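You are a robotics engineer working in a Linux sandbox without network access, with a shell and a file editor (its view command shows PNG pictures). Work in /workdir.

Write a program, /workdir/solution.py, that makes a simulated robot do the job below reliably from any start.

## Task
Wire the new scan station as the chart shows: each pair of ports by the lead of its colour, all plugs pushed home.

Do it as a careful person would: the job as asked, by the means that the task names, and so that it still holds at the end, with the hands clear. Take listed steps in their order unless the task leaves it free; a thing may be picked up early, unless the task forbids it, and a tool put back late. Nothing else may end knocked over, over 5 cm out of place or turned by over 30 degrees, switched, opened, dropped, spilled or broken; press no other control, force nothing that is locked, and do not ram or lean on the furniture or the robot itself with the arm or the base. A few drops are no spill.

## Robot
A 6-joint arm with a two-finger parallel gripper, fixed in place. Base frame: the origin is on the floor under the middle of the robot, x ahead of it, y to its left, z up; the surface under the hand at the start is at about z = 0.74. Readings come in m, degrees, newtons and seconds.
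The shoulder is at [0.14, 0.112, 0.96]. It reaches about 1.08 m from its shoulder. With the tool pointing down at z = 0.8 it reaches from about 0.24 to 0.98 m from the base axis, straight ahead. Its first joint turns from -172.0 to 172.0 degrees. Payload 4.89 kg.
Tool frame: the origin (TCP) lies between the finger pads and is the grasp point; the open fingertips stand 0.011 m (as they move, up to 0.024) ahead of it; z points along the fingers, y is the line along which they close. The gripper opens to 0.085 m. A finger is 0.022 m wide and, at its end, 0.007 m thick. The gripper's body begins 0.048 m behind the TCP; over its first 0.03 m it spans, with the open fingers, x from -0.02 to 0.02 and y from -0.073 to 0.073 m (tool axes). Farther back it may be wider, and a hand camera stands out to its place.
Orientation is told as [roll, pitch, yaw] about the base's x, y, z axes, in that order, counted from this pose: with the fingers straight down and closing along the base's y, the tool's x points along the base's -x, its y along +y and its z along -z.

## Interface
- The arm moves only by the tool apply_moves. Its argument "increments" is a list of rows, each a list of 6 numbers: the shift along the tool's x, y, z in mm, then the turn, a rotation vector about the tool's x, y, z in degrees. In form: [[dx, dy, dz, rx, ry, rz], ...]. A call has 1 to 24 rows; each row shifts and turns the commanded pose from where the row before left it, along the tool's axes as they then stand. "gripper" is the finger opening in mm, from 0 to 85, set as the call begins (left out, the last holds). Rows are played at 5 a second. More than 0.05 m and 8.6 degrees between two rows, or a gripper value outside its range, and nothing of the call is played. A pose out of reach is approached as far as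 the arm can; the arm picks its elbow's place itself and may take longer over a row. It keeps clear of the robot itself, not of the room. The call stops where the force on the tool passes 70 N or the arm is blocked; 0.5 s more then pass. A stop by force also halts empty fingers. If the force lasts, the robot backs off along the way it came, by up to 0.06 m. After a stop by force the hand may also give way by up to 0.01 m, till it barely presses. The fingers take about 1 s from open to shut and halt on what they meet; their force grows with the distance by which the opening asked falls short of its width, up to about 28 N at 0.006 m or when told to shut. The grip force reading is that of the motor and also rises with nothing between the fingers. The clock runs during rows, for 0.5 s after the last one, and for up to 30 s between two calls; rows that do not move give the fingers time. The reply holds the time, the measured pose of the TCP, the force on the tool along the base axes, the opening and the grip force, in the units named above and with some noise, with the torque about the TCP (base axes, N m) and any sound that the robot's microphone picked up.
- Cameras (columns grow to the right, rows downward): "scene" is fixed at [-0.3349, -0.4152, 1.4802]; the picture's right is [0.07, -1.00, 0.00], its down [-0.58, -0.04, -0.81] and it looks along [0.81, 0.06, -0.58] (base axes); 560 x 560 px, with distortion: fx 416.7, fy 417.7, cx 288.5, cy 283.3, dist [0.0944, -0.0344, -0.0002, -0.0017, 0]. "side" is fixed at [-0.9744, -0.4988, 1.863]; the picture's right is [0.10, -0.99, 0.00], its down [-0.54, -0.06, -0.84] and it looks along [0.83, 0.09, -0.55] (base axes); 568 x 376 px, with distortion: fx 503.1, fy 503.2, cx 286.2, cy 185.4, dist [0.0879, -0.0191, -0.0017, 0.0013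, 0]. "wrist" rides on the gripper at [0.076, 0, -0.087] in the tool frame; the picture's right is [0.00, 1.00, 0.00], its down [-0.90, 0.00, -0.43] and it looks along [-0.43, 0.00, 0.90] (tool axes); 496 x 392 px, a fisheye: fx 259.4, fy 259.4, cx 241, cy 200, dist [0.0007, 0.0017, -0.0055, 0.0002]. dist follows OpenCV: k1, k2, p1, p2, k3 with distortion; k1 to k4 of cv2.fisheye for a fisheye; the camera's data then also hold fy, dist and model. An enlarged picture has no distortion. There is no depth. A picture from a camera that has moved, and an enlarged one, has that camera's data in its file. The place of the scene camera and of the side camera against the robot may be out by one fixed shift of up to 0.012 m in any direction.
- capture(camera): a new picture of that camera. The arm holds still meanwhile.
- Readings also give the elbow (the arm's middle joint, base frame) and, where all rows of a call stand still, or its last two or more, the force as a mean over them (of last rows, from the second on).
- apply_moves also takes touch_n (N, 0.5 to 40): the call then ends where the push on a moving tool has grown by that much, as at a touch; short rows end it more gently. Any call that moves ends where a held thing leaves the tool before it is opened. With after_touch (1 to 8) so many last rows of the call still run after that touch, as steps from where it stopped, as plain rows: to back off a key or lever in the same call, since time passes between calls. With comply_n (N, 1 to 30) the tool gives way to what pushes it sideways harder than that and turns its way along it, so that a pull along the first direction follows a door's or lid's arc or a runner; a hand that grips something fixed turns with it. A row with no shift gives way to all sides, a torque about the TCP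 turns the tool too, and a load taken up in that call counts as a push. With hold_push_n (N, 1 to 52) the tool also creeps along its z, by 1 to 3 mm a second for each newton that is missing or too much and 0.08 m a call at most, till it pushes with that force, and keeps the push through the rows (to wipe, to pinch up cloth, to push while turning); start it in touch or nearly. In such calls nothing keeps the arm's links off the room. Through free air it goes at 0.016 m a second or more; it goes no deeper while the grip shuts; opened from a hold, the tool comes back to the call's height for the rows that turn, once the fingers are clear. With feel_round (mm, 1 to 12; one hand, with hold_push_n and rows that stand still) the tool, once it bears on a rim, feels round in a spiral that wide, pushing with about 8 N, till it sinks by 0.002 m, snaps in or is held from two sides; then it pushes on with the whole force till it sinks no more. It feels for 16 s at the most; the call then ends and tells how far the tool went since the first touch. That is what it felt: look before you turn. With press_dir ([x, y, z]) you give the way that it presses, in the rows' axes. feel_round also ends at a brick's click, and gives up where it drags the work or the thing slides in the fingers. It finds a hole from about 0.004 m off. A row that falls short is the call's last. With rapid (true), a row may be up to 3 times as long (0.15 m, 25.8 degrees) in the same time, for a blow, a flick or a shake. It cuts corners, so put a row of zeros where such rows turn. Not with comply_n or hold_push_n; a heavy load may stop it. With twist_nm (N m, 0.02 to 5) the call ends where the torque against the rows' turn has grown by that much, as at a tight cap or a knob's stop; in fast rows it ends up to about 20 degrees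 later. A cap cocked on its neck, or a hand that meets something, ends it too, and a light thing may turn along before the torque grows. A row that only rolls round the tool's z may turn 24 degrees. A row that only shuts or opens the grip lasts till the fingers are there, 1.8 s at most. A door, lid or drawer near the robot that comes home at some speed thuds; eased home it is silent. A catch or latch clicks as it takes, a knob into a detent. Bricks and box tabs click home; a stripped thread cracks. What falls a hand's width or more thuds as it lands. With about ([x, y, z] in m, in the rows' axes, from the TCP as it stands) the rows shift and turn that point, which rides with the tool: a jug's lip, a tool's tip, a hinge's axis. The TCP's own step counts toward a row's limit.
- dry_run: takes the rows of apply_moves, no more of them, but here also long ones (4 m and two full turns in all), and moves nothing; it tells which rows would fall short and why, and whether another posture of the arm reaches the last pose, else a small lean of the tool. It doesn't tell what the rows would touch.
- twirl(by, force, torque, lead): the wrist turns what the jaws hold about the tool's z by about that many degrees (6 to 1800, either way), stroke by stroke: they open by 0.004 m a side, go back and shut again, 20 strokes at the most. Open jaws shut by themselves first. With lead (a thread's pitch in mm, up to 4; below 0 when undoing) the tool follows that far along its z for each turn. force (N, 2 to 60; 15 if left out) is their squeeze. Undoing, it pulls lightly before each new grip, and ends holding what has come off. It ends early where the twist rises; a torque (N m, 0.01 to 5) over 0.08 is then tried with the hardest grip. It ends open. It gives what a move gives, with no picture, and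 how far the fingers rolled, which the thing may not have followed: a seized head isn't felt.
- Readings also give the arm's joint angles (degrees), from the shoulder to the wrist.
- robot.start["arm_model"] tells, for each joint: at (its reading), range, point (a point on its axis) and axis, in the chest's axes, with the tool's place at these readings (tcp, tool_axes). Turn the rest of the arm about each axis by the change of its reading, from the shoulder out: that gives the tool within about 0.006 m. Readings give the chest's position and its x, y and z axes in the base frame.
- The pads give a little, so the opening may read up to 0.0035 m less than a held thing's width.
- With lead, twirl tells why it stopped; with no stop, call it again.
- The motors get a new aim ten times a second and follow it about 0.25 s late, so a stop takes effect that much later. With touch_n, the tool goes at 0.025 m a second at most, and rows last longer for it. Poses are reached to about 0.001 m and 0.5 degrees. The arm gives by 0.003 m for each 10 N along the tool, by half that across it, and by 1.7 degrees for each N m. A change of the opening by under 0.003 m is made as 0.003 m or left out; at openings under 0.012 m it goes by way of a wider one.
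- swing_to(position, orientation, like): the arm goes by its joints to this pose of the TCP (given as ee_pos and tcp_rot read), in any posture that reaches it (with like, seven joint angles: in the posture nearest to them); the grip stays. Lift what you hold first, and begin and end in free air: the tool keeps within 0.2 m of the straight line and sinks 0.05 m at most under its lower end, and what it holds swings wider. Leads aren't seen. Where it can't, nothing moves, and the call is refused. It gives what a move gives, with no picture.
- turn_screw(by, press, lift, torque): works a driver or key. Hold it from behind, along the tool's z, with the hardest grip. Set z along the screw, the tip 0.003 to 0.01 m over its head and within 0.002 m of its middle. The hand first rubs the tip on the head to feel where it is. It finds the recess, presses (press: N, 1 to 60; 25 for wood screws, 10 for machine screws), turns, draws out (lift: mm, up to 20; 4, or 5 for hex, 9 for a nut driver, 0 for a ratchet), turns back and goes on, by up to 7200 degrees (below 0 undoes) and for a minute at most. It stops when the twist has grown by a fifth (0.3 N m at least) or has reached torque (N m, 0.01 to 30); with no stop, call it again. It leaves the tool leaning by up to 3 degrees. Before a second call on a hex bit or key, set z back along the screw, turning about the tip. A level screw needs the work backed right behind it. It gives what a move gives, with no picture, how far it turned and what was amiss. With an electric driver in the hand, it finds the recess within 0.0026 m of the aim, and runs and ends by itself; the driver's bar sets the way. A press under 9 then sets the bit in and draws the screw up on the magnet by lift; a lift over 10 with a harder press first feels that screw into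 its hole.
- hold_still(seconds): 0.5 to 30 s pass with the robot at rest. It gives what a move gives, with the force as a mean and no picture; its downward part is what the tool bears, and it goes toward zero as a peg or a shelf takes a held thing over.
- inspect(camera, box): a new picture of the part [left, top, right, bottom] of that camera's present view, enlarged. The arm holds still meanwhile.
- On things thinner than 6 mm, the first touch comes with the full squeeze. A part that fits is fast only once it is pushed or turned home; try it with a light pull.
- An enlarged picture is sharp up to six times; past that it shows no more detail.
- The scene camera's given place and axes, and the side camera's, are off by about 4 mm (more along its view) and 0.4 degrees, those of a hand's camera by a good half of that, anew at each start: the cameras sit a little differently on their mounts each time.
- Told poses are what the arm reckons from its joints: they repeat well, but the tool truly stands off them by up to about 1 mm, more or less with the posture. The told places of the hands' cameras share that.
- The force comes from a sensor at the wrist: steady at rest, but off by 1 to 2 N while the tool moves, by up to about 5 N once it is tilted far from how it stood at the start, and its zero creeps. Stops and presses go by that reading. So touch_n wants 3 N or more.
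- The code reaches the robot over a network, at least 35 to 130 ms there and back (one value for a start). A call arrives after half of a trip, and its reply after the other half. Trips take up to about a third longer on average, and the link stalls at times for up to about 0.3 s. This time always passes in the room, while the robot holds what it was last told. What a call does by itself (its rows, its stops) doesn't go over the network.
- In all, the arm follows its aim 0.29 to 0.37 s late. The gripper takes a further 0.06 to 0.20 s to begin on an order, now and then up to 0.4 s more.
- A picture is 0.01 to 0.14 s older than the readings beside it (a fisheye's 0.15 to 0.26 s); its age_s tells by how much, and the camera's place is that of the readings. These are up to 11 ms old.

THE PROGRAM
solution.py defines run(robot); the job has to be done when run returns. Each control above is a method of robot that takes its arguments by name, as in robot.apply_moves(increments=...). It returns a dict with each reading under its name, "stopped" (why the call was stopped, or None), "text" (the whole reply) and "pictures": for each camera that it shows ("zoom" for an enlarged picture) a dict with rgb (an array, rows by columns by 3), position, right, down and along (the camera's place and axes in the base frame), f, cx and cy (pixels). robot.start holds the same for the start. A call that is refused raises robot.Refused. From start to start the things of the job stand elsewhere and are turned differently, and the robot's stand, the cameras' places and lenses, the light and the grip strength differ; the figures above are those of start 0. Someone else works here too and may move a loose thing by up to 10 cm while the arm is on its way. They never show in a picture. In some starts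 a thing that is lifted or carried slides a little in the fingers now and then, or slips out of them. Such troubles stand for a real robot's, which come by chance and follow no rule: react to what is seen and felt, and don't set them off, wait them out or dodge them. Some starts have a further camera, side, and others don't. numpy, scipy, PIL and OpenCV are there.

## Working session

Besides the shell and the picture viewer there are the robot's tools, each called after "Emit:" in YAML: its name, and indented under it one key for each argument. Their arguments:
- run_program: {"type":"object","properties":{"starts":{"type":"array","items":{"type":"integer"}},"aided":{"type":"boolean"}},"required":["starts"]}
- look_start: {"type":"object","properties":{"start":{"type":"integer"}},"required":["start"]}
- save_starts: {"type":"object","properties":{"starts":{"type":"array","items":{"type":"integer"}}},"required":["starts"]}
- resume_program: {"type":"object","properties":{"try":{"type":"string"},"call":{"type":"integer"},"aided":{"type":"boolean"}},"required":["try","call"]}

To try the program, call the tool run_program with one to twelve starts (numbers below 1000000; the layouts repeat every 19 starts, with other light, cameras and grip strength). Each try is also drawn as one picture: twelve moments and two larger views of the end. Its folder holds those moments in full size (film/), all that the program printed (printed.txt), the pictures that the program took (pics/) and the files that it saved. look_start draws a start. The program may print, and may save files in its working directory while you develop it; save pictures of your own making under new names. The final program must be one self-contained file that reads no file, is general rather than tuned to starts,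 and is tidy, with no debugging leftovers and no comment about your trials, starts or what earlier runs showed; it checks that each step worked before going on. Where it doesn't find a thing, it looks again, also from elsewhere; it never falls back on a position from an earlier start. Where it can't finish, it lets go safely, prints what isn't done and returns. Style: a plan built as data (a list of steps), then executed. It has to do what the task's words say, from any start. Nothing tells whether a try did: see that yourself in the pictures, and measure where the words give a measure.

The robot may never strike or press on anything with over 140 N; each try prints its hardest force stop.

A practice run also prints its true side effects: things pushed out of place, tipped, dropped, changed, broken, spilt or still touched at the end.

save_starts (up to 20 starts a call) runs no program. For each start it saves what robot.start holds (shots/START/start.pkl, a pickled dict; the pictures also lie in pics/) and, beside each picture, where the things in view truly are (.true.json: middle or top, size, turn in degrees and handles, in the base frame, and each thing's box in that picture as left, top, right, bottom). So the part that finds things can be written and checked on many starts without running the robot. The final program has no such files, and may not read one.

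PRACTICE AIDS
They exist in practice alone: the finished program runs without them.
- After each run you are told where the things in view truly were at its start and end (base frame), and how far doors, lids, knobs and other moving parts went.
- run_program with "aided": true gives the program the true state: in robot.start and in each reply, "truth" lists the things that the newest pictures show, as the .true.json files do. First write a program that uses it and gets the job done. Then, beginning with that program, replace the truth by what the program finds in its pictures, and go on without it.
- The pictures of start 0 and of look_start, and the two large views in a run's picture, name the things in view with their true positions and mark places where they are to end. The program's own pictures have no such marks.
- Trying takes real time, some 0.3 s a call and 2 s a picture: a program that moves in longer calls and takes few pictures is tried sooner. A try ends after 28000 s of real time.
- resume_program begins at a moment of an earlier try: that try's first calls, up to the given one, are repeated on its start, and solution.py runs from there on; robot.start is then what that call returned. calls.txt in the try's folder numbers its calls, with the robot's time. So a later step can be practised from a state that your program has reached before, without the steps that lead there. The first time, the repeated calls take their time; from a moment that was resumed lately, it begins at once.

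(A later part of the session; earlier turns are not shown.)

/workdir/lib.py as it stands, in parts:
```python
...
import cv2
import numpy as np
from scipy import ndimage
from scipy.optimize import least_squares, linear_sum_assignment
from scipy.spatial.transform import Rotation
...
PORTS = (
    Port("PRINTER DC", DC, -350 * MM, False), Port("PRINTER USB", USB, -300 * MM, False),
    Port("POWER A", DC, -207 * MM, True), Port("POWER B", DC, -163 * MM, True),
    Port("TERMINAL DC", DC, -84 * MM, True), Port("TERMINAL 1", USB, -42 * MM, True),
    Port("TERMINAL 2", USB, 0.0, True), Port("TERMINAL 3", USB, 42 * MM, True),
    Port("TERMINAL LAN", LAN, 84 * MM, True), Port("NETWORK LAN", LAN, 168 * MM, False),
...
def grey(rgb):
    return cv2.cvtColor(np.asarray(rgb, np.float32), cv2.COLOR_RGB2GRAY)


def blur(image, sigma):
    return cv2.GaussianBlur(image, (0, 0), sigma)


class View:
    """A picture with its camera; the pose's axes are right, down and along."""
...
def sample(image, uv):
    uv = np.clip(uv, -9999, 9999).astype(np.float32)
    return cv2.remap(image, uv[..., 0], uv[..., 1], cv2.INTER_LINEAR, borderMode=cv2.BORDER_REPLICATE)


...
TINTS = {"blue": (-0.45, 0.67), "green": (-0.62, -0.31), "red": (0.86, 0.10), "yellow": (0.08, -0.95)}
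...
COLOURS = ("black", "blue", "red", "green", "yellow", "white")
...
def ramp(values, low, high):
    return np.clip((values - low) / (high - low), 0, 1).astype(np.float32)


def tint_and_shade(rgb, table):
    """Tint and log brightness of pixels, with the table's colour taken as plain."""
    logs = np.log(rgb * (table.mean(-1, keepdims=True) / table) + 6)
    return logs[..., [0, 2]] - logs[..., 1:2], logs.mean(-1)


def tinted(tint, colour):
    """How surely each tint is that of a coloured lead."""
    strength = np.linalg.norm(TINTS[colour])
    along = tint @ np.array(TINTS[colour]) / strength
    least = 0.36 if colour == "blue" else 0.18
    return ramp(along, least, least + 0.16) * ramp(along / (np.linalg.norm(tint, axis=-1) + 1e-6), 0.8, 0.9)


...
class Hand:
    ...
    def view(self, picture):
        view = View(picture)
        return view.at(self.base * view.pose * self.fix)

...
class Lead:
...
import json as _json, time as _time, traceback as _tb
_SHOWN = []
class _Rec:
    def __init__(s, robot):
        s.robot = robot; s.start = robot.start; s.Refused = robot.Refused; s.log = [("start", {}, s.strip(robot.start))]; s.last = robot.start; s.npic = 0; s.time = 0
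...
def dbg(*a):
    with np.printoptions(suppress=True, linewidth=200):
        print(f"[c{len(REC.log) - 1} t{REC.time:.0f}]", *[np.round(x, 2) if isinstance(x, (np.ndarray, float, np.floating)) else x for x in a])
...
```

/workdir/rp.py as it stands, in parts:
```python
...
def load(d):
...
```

View /workdir/tmp/m.png

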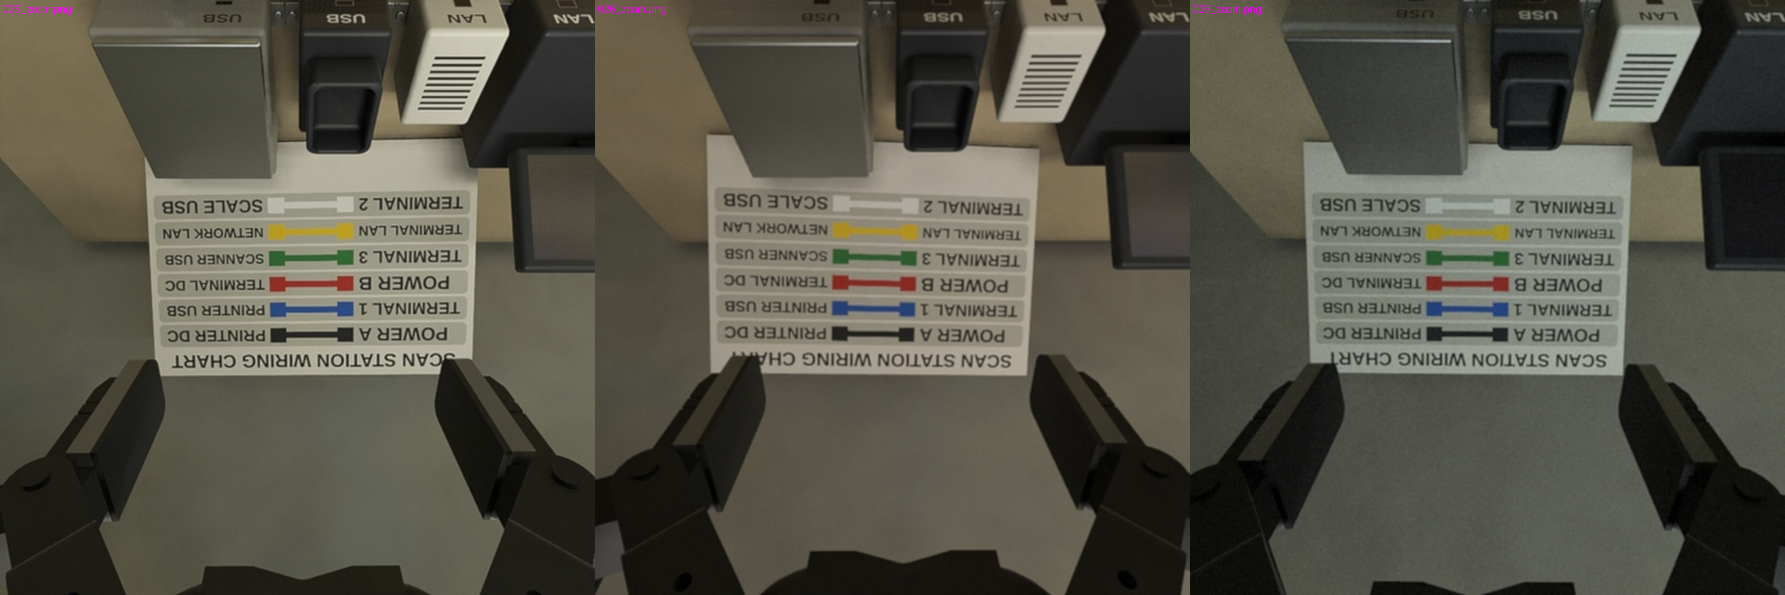

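```bash
cd /workdir; cat > src/e_chart.py <<'E'


# --------------------------------------------------------------------- reading the chart

CHART = np.array([0.32, 0.26, 0.17])
ROW_PITCH = 0.303


def chart_bars(rgb):
    """For each colour, the left and right end of its bar in an upright picture of the chart."""
    bright = rgb[grey(rgb) > np.percentile(grey(rgb), 85)]
    tint, _ = tint_and_shade(blur(rgb, 1.0), np.median(bright, 0) + 1)
    bars = {}
    for colour in TINTS:
        mask = (tinted(tint, colour) * (np.linalg.norm(tint, axis=-1) > 0.6 * np.linalg.norm(TINTS[colour]))) > 0.5
        count, labels, stats, _ = cv2.connectedComponentsWithStats(mask.astype(np.uint8))
        slim = [k for k in range(1, count) if stats[k, 2] > 40 and 3.5 < stats[k, 2] / stats[k, 3] < 7]
        if not slim:
            return None
        points = np.argwhere(labels == max(slim, key=lambda k: stats[k, 4]))[:, ::-1]
        way = np.linalg.eigh(np.cov(points.T))[1][:, 1]
        way, middle = way * np.sign(way[0]), points.mean(0)
        bars[colour] = middle + np.outer(np.percentile((points - middle) @ way, [0.5, 99.5]), way)
    ends = np.array(list(bars.values()))
    length = np.median(np.linalg.norm(ends[:, 1] - ends[:, 0], axis=1))
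    heights = ends[..., 1].mean(1)
    rows = np.rint((heights - heights.min()) / (ROW_PITCH * length)).astype(int)
    if len(set(rows)) < len(rows) or rows.max() >= len(COLOURS):
        return None
    pitch, first = np.polyfit(rows, ends.reshape(len(rows), -1), 1).reshape(2, 2, 2)
    others = [first + row * pitch for row in range(rows.max() + 1 - len(COLOURS), len(COLOURS)) if row not in rows]

    def contrast(bar):
        patch = chart_patch(grey(rgb), bar, 0.25, 0.75)
        return patch[abs(np.arange(len(patch)) - len(patch) // 2) < 2].mean() / patch[[6, 7, -8, -7]].mean()

    bars = {colour: first + row * pitch for colour, row in zip(bars, rows)}
    return {**bars, "black": min(others, key=contrast), "white": max(others, key=contrast)}


def chart_patch(image, bar, start, stop):
    """The part of a bar's row between two places, counted in lengths of the bar from its left end."""
    along, across = np.meshgrid(np.arange(start, stop, 1 / 128), np.arange(-16, 17) / 128)
    way = bar[1] - bar[0]
    return sample(image, bar[0] + along[..., None] * way + across[..., None] * [-way[1], way[0]])


def writing(ink):
    """A label cut to its writing and brought to one size, column by column."""
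    rows, cols = (np.nonzero(profile > share * profile.max())[0]
                  for profile, share in ((ink.mean(1), 0.3), (ink.max(0), 0.5)))
    cut = ink[rows[0]:rows[-1] + 1, cols[0]:cols[-1] + 1]
    return blur(cv2.resize(cut, (120, 16), interpolation=cv2.INTER_AREA), 0.8).T


def lettering(name):
    canvas = np.zeros((120, 1000), np.uint8)
    cv2.putText(canvas, name, (20, 95), cv2.FONT_HERSHEY_SIMPLEX, 3, 255, 11)
    return writing(canvas.astype(np.float32) / 255)


def unlikeness(label, name):
    """How far a label is from a name's lettering when the letters may stretch a little."""
    costs = np.sum((label[:, None] - lettering(name)[None]) ** 2, 2)
    totals = np.r_[0.0, np.full(len(costs) + 1, np.inf)]
    totals = costs[0] + np.r_[0, 1, np.full(len(costs) - 2, np.inf)]
    for column in costs[1:]:
        before = np.r_[np.inf, np.inf, totals]
        totals = column + np.min([before[2:] + 0.4, before[1:-1], before[:-2] + 0.4], 0)
    return totals[-2:].min()


def chart_costs(view):
    """How unlike each port's name the two labels of each colour are, or None if the chart does not show."""
    rgb = np.ascontiguousarray(view.rgb[::-1, ::-1])
    bars = chart_bars(rgb)
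    if bars is None:
        return None
    costs = []
    for colour, span in itertools.product(COLOURS, ((-1.31, -0.03), (1.03, 2.31))):
        patch = chart_patch(grey(rgb), bars[colour], *span)
        dark, light = np.percentile(patch, [4, 75])
        if dark > 0.75 * light:
            return None
        label = writing(ramp(patch, 0.9 * light, dark))
        LABELS.append(label.T)  # DEV
        costs.append([unlikeness(label, port.name) for port in PORTS])
    return np.array(costs)


def chart_leads(costs):
    """The leads that the labels name, or None if they cannot be told for sure."""
    rows, chosen = linear_sum_assignment(costs)
    own = costs[:, chosen]
    swapped = own + own.T - np.diag(own)[:, None] - np.diag(own) + np.diag(np.full(len(own), np.inf))
    pairs = [tuple(PORTS[k] for k in sorted(pair)) for pair in chosen.reshape(-1, 2)]
    dbg("chart margin", swapped.min(), "worst", np.diag(own).max())
    if swapped.min() < 3 or any(left.kind is not right.kind for left, right in pairs):
        return None
    return [Lead(colour, pair) for colour, pair in zip(COLOURS, pairs)]
E
sed -i 's/    totals = np.r_\[0.0, np.full(len(costs) + 1, np.inf)\]\n//' src/e_chart.py
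python3 - <<'E'
s=open('/workdir/src/e_chart.py').read()
s=s.replace("    totals = np.r_[0.0, np.full(len(costs) + 1, np.inf)]\n","")
open('/workdir/src/e_chart.py','w').write(s)
s=open('/workdir/src/z_debug.py').read()
s=s.replace("_SHOWN = []\n","_SHOWN = []\nLABELS = []\n")
open('/workdir/src/z_debug.py','w').write(s)
E
cat > t9.py <<'E'
import lib,json,glob,sys,time
from lib import *
from PIL import Image
lib.dbg=print
np.set_printoptions(suppress=True,precision=0,linewidth=200)
fs=sys.argv[1:] or ['runs/005_start%d/pics/026_zoom.png'%k for k in (14,15,17)]+['runs/005_start8/pics/027_zoom.png']
for f in fs:
    p=json.load(open(f[:-3]+'json')); p['rgb']=np.array(Image.open(f).convert('RGB'))
    t=time.time(); c=chart_costs(View(p))
    if c is None: print(f,None); continue
    L=chart_leads(c); print(f,L and [(l.colour,l.ports[0].name,l.ports[1].name) for l in L],time.time()-t)
print(c)
A=[np.vstack([np.pad(x,2) for x in LABELS[i:i+12]]) for i in range(0,len(LABELS),12)]+[np.vstack([np.pad(lettering(p.name).T,2) for p in PORTS])]
cv2.imwrite('tmp/m.png',cv2.resize(np.hstack(A)*255,None,fx=2.5,fy=2.5))
E
cat src/[a-z]_*.py > lib.py; python3 t9.py
```

```text
chart margin 3.697255856534909 worst 74.60431273806921
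runs/005_start14/pics/026_zoom.png [('black', 'PRINTER DC', 'POWER A'), ('blue', 'PRINTER USB', 'TERMINAL 1'), ('red', 'POWER B', 'TERMINAL DC'), ('green', 'TERMINAL 3', 'SCANNER USB'), ('yellow', 'TERMINAL LAN', 'NETWORK LAN'), ('white', 'TERMINAL 2', 'SCALE USB')] 0.22159600257873535
chart margin 3.8032565968976257 worst 72.24226623372415
runs/005_start15/pics/026_zoom.png [('black', 'PRINTER DC', 'POWER A'), ('blue', 'PRINTER USB', 'TERMINAL 1'), ('red', 'POWER B', 'TERMINAL DC'), ('green', 'TERMINAL 3', 'SCANNER USB'), ('yellow', 'TERMINAL LAN', 'NETWORK LAN'), ('white', 'TERMINAL 2', 'SCALE USB')] 0.2117149829864502
chart margin 2.9774664225997896 worst 74.04709823334724
runs/005_start17/pics/026_zoom.png None 0.21438360214233398
chart margin 0.26231829083586433 worst 97.88196784109746
runs/005_start8/pics/027_zoom.png None 0.21695590019226074
[[173. 184.  55.  95. 215. 228. 232. 224. 202. 177. 178. 218.]
 [ 33.  83. 184. 165. 144. 228. 211. 218. 187. 189. 163. 226.]
 [211. 202. 239. 251. 106.  98.  81.  92. 129. 211. 203. 242.]
 [ 97.  36. 208. 151. 183. 218. 209. 216. 167. 169. 113. 178.]
 [149. 158. 103.  51. 199. 219. 207. 210. 208. 185. 161. 181.]
 [160. 198. 241. 237.  42. 103.  98. 108.  82. 177. 179. 229.]
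 [195. 180. 226. 214. 107.  82.  75.  76. 122. 194. 191. 227.]
 [169. 115. 227. 163. 173. 201. 199. 197. 157. 170.  38. 114.]
 [196. 172. 225. 230. 109. 129. 143. 132.  55. 134. 169. 208.]
 [199. 167. 185. 198. 189. 207. 220. 206. 126.  37. 175. 206.]
 [209. 194. 246. 232.  93.  71.  49.  60. 113. 198. 191. 232.]
 [225. 147. 245. 185. 222. 239. 226. 226. 203. 194.  98.  36.]][ WARN:0@1.186] global loadsave.cpp:1063 imwrite_ Unsupported depth image for selected encoder is fallbacked to CV_8U.
```

View /workdir/tmp/m.png

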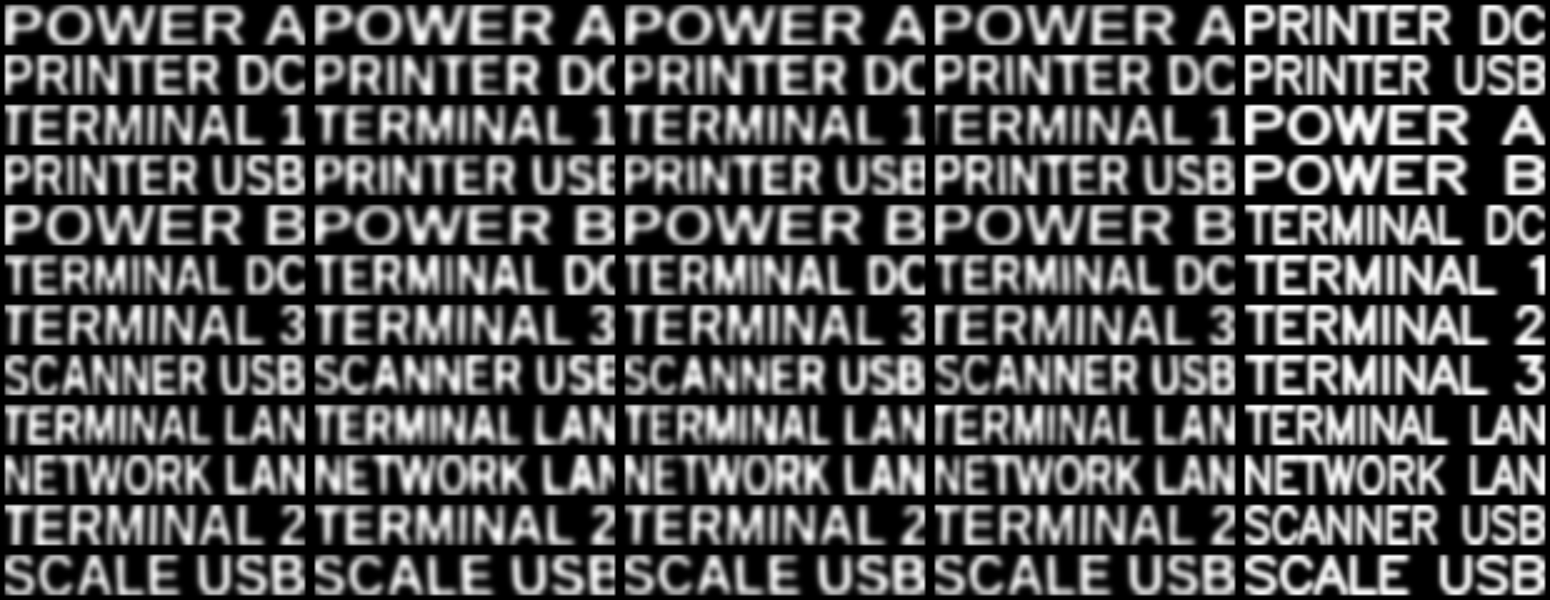

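```bash
cd /workdir; python3 - <<'E'
s=open('/workdir/src/e_chart.py').read()
a=s.index("def writing(ink)"); b=s.index("def chart_costs")
s=s[:a]+'''def writing(ink):
    """A label's two words, each cut to its letters and brought to one size, column by column."""
    rows, cols = (np.nonzero(profile > share * profile.max())[0]
                  for profile, share in ((ink.mean(1), 0.3), (ink.max(0), 0.45)))
    words = np.split(cols, [np.argmax(np.diff(cols)) + 1])
    words = [cv2.resize(ink[rows[0]:rows[-1] + 1, word[0]:word[-1] + 1], (width, 16), interpolation=cv2.INTER_AREA)
             for word, width in zip(words, (80, 40))]
    return blur(np.hstack(words), 0.8).T


def lettering(name):
    canvas = Image.new("L", (700, 100))
    ImageDraw.Draw(canvas).text((10, 10), name.replace(" ", "  "), fill=255,
                                font=ImageFont.load_default(64), stroke_width=2)
    return writing(blur(np.asarray(canvas, np.float32) / 255, 2.0))


def unlikeness(label, letters):
    """How far a label is from a lettering whose letters may stretch a little."""
    costs = np.sum((label[:, None] - letters[None]) ** 2, 2)
    totals = costs[0] + np.r_[0, 1, np.full(len(costs) - 2, np.inf)]
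    for column in costs[1:]:
        before = np.r_[np.inf, np.inf, totals]
        totals = column + np.min([before[2:] + 0.4, before[1:-1], before[:-2] + 0.4], 0)
    return totals[-2:].min()


'''+s[b:]
s=s.replace("((-1.31, -0.03), (1.03, 2.31))","((-1.37, -0.03), (1.03, 2.37))")
s=s.replace("    costs = []\n","    costs, names = [], [lettering(port.name) for port in PORTS]\n").replace("[unlikeness(label, port.name) for port in PORTS]","[unlikeness(label, name) for name in names]")
open('/workdir/src/e_chart.py','w').write(s)
s=open('/workdir/src/a_base.py').read()
s=s.replace("import numpy as np\n","import numpy as np\nfrom PIL import Image, ImageDraw, ImageFont\n")
open('/workdir/src/a_base.py','w').write(s)
E
cat src/[a-z]_*.py > lib.py; python3 t9.py 2>&1 | cut -c1-250
```

```text
[ WARN:0@1.026] global loadsave.cpp:1063 imwrite_ Unsupported depth image for selected encoder is fallbacked to CV_8U.
chart margin 26.6956119138748 worst 110.67726156525316
runs/005_start14/pics/026_zoom.png [('black', 'PRINTER DC', 'POWER A'), ('blue', 'PRINTER USB', 'TERMINAL 1'), ('red', 'POWER B', 'TERMINAL DC'), ('green', 'TERMINAL 3', 'SCANNER USB'), ('yellow', 'TERMINAL LAN', 'NETWORK LAN'), ('white', 'TERMINAL 2
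chart margin 34.87397963525733 worst 92.56690339064227
runs/005_start15/pics/026_zoom.png [('black', 'PRINTER DC', 'POWER A'), ('blue', 'PRINTER USB', 'TERMINAL 1'), ('red', 'POWER B', 'TERMINAL DC'), ('green', 'TERMINAL 3', 'SCANNER USB'), ('yellow', 'TERMINAL LAN', 'NETWORK LAN'), ('white', 'TERMINAL 2
chart margin 34.662806409038666 worst 106.33641674257817
runs/005_start17/pics/026_zoom.png [('black', 'PRINTER DC', 'POWER A'), ('blue', 'PRINTER USB', 'TERMINAL 1'), ('red', 'POWER B', 'TERMINAL DC'), ('green', 'TERMINAL 3', 'SCANNER USB'), ('yellow', 'TERMINAL LAN', 'NETWORK LAN'), ('white', 'TERMINAL 2
chart margin 28.31038790047178 worst 114.98707324266437
runs/005_start8/pics/027_zoom.png [('black', 'PRINTER DC', 'POWER A'), ('blue', 'PRINTER USB', 'TERMINAL 1'), ('red', 'POWER B', 'TERMINAL DC'), ('green', 'TERMINAL 3', 'SCANNER USB'), ('yellow', 'TERMINAL LAN', 'NETWORK LAN'), ('white', 'TERMINAL 2'
[[188. 177.  44. 144. 202. 225. 235. 219. 180. 157. 178. 185.]
 [ 33.  94. 164. 163. 131. 234. 207. 199. 202. 190. 170. 200.]
 [204. 213. 193. 233. 114. 115. 104.  96. 136. 194. 204. 225.]
 [ 94.  31. 171. 154. 171. 178. 172. 162. 167. 165. 111. 138.]
 [152. 143. 117.  41. 196. 199. 201. 170. 205. 166. 149. 147.]
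 [141. 185. 203. 215.  34. 148. 129. 110.  98. 174. 172. 189.]
 [198. 171. 223. 195. 105.  90.  81.  43. 105. 170. 163. 181.]
 [168. 109. 186. 162. 150. 166. 158. 144. 158. 166.  35.  91.]
 [206. 184. 211. 242. 105. 128. 129. 112.  37. 117. 167. 190.]
 [191. 160. 170. 192. 170. 183. 185. 165. 107.  26. 158. 168.]
 [210. 186. 225. 217. 112. 131.  43.  77. 115. 182. 180. 199.]
 [196. 149. 218. 197. 195. 220. 203. 201. 189. 192. 103.  39.]]
```

View /workdir/tmp/m.png

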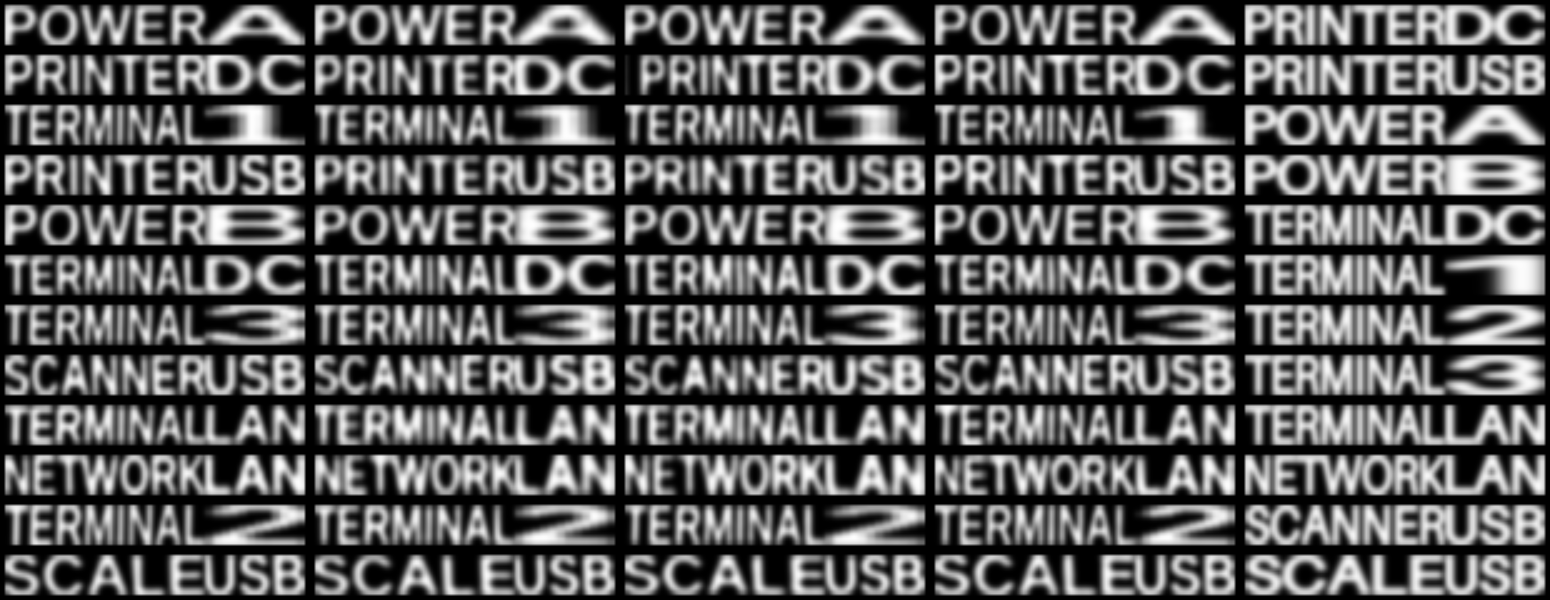

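```bash
cd /workdir; python3 - <<'E'
import rp,collections
for d in ('runs/008_start0','runs/008_start14'):
    L=rp.load(d)
    print(collections.Counter(str(r.get('heard')) for n,k,r in L)); print(collections.Counter(str(r.get('stopped')) for n,k,r in L))
print(L[41][2]['text']); print(L[41][2].keys())
for i,(n,k,r) in enumerate(L):
    if 'pop' in str(r.get('heard')): print(i,n,r['text'])
print(set(tuple(r.keys()) for n,k,r in L if n=='inspect'))
E
grep -n -i "trouble\|==" runs/008_start14/printed.txt
```

```text
Counter({'None': 327, 'snap': 11, 'pop': 1})
Counter({'None': 338, "stopped in row 7: the force on the tool changed by as much as was asked; the commanded pose now lies on the row's line, as far along as the tool got": 1})
Counter({'None': 369, 'snap': 11})
Counter({'None': 378, "stopped in row 6: the force on the tool changed by as much as was asked; the commanded pose now lies on the row's line, as far along as the tool got": 2})
time: 56.3
ee_pos: [0.7363, -0.4478, 0.8004]
tcp_rot: [0.1, -11.7, -44.7]
ft_force: [-3.6, 3.2, 1.4]
mean force: [-3.48, 3.19, 1.33]
wrist_torque: [-0.07, 0.03, -0.02]
gripper_width: 0.0127
grasp_force: 40.9
joint angles: [-43.0, 50.1, 0.0, 73.3, 135.1, 90.2, 1.7]
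elbow: [0.3031, -0.2171, 1.2329]
joints allow a turn about the tool's z of: [170.0, -170.0]
chest position: [-0.0002, 0.0002, 0.9601]
chest axes: [[1.0, 0.0, 0.0001], [0.0, 1.0, -0.0001], [-0.0001, 0.0001, 1.0]]
dict_keys(['stopped', 'text', 'time', 'ee_pos', 'tcp_rot', 'ft_force', 'mean force', 'wrist_torque', 'gripper_width', 'grasp_force', 'joint angles', 'elbow', "joints allow a turn about the tool's z of", 'chest position', 'chest axes', 'pictures'])
{('stopped', 'text', '1.76 times; it has an f, cx and cy of its own', 'pictures'), ('stopped', 'text', '2.11 times; it has an f, cx and cy of its own', 'pictures'), ('stopped', 'text', '4.51 times; it has an f, cx and cy of its own', 'pictures'), ('stopped', 'text', '4.59 times; it has an f, cx and cy of its own', 'pictures'), ('stopped', 'text', '4.53 times; it has an f, cx and cy of its own', 'pictures'), ('stopped', 'text', '2.12 times; it has an f, cx and cy of its own', 'pictures'), ('stopped', 'text', '4.54 times; it has an f, cx and cy of its own', 'pictures'), ('stopped', 'text', '4.49 times; it has an f, cx and cy of its own', 'pictures'), ('stopped', 'text', '1.66 times; it has an f, cx and cy of its own', 'pictures'), ('stopped', 'text', '2.13 times; it has an f, cx and cy of its own', 'pictures'), ('stopped', 'text', '4.11 times; it has an f, cx and cy of its own', 'pictures'), ('stopped', 'text', '1.84 times; it has an f, cx and cy of its own', 'pictures'), ('stopped', 'text', '4.08 times; it has an f, cx and cy of its own', 'pictures'), ('stopped', 'text', '2.31 times; it has an f, cx and cy of its own', 'pictures'), ('stopped', 'text', '4.13 times; it has an f, cx and cy of its own', 'pictures'), ('stopped', 'text', '2.14 times; it has an f, cx and cy of its own', 'pictures'), ('stopped', 'text', '4.06 times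; it has an f, cx and cy of its own', 'pictures'), ('stopped', 'text', '4.03 times; it has an f, cx and cy of its own', 'pictures'), ('stopped', 'text', '4.04 times; it has an f, cx and cy of its own', 'pictures'), ('stopped', 'text', '1.85 times; it has an f, cx and cy of its own', 'pictures'), ('stopped', 'text', '2.33 times; it has an f, cx and cy of its own', 'pictures'), ('stopped', 'text', '1.83 times; it has an f, cx and cy of its own', 'pictures'), ('stopped', 'text', '4.07 times; it has an f, cx and cy of its own', 'pictures'), ('stopped', 'text', '1.67 times; it has an f, cx and cy of its own', 'pictures'), ('stopped', 'text', '1.65 times; it has an f, cx and cy of its own', 'pictures'), ('stopped', 'text', '4.14 times; it has an f, cx and cy of its own', 'pictures'), ('stopped', 'text', '4.50 times; it has an f, cx and cy of its own', 'pictures')}
3:[c26 t35] == red TERMINAL DC [-89.  -39.    6.5] 90.0
18:[c47 t68] == red POWER B [-171.   -40.     6.5] 90.0
43:[c85 t125] == yellow TERMINAL LAN [168. -69.   7.] 60.0
59:[c105 t158] == yellow NETWORK LAN [ 238. -110.    7.] 60.0
76:[c133 t201] == black PRINTER DC [-382.   -84.     6.5] 82.5
80:[c139 t209] TROUBLE the black plug does not show clearly
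82:[c145 t217] == black PRINTER DC [-382.   -84.     6.5] 82.5
97:[c164 t250] == black POWER A [-303.   -97.     6.5] 82.5
114:[c193 t294] == green TERMINAL 3 [-50.  -91.    5.5] 75.0
129:[c212 t326] == green SCANNER USB [  27.  -110.     5.5] 75.0
145:[c238 t366] == blue PRINTER USB [-227.  -116.     5.5] 90.0
150:[c246 t377] TROUBLE a finger landed on something
152:[c252 t386] == blue PRINTER USB [-227.  -116.     5.5] 90.0
157:[c261 t401] TROUBLE a finger landed on something
159:[c267 t409] == blue PRINTER USB [-227.  -116.     5.5] 90.0
174:[c289 t446] == blue TERMINAL 1 [-146.  -112.     5.5] 90.0
202:[c326 t504] TROUBLE the blue plug does not go into TERMINAL 1
204:[c332 t513] == white SCALE USB [410.  -40.    5.5] 105.0
219:[c353 t546] == white TERMINAL 2 [334.  -61.    5.5] 105.0
```

```bash
cd /workdir; python3 - <<'E'
import rp,collections
for d in ('runs/008_start0','runs/008_start14'):
  L=rp.load(d)
  for i,(n,k,r) in enumerate(L):
    if r.get('heard'): print(d,i,n,r['heard'],r['time'], [l for l in r['text'].splitlines() if 'heard' in l])
E
sed -n '/c31[0-9]/p;/c32[0-9]/p' runs/008_start0/printed.txt | tail -8; tail -5 runs/008_start0/printed.txt
```

```text
runs/008_start0 43 apply_moves snap 58.8 ['heard: snap']
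runs/008_start0 64 apply_moves snap 91.4 ['heard: snap']
runs/008_start0 91 apply_moves snap 131.9 ['heard: snap']
runs/008_start0 113 apply_moves snap 165.5 ['heard: snap']
runs/008_start0 141 apply_moves snap 207.1 ['heard: snap']
runs/008_start0 196 apply_moves snap 288.9 ['heard: snap']
runs/008_start0 216 apply_moves snap 319.7 ['heard: snap']
runs/008_start0 244 apply_moves snap 361.1 ['heard: snap']
runs/008_start0 264 apply_moves snap 392.2 ['heard: snap']
runs/008_start0 309 apply_moves snap 460.9 ['heard: snap']
runs/008_start0 319 apply_moves pop 476.4 ['heard: pop']
runs/008_start0 328 apply_moves snap 491.5 ['heard: snap']
runs/008_start14 43 apply_moves snap 59.8 ['heard: snap']
runs/008_start14 77 apply_moves snap 113.3 ['heard: snap']
runs/008_start14 100 apply_moves snap 148.7 ['heard: snap']
runs/008_start14 122 apply_moves snap 183.6 ['heard: snap']
runs/008_start14 160 apply_moves snap 241.9 ['heard: snap']
runs/008_start14 181 apply_moves snap 274.6 ['heard: snap']
runs/008_start14 208 apply_moves snap 318.1 ['heard: snap']
runs/008_start14 228 apply_moves snap 350.0 ['heard: snap']
runs/008_start14 285 apply_moves snap 438.6 ['heard: snap']
runs/008_start14 349 apply_moves snap 538.0 ['heard: snap']
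runs/008_start14 369 apply_moves snap 571.5 ['heard: snap']
[c319 t476]  landed True [-0.73 -0.3   0.44] [0.35 0.07 0.1 ]
[c320 t478]  grip 18.0 [-2.48 -0.86 22.75]
[c322 t480]  held [ 0.19 -0.5   0.01] [0.8 0.1 0. ] [0.15] tip [ 0.25  0.03 -0.01]
[c324 t485]  held [ 0.12 -0.38  0.04] [0.6 0.2 0. ] [0.24] tip [ 0.13  0.12 -0.06]
[c324 t485]  port True [-0.21  0.    0.36]
[c327 t489]  at [ 0.15 -4.03 -1.59]
[c328 t492]  push [-0.23  0.24 -0.85] [  0.44 -10.75   3.1 ] True
[c329 t493]  ease [-0.1   0.25 -0.84] [ 0.92 -1.48  2.3 ]
[c324 t485]  port True [-0.21  0.    0.36]
[c327 t489]  at [ 0.15 -4.03 -1.59]
[c328 t492]  push [-0.23  0.24 -0.85] [  0.44 -10.75   3.1 ] True
[c329 t493]  ease [-0.1   0.25 -0.84] [ 0.92 -1.48  2.3 ]
plugged 11 ['POWER A']
```

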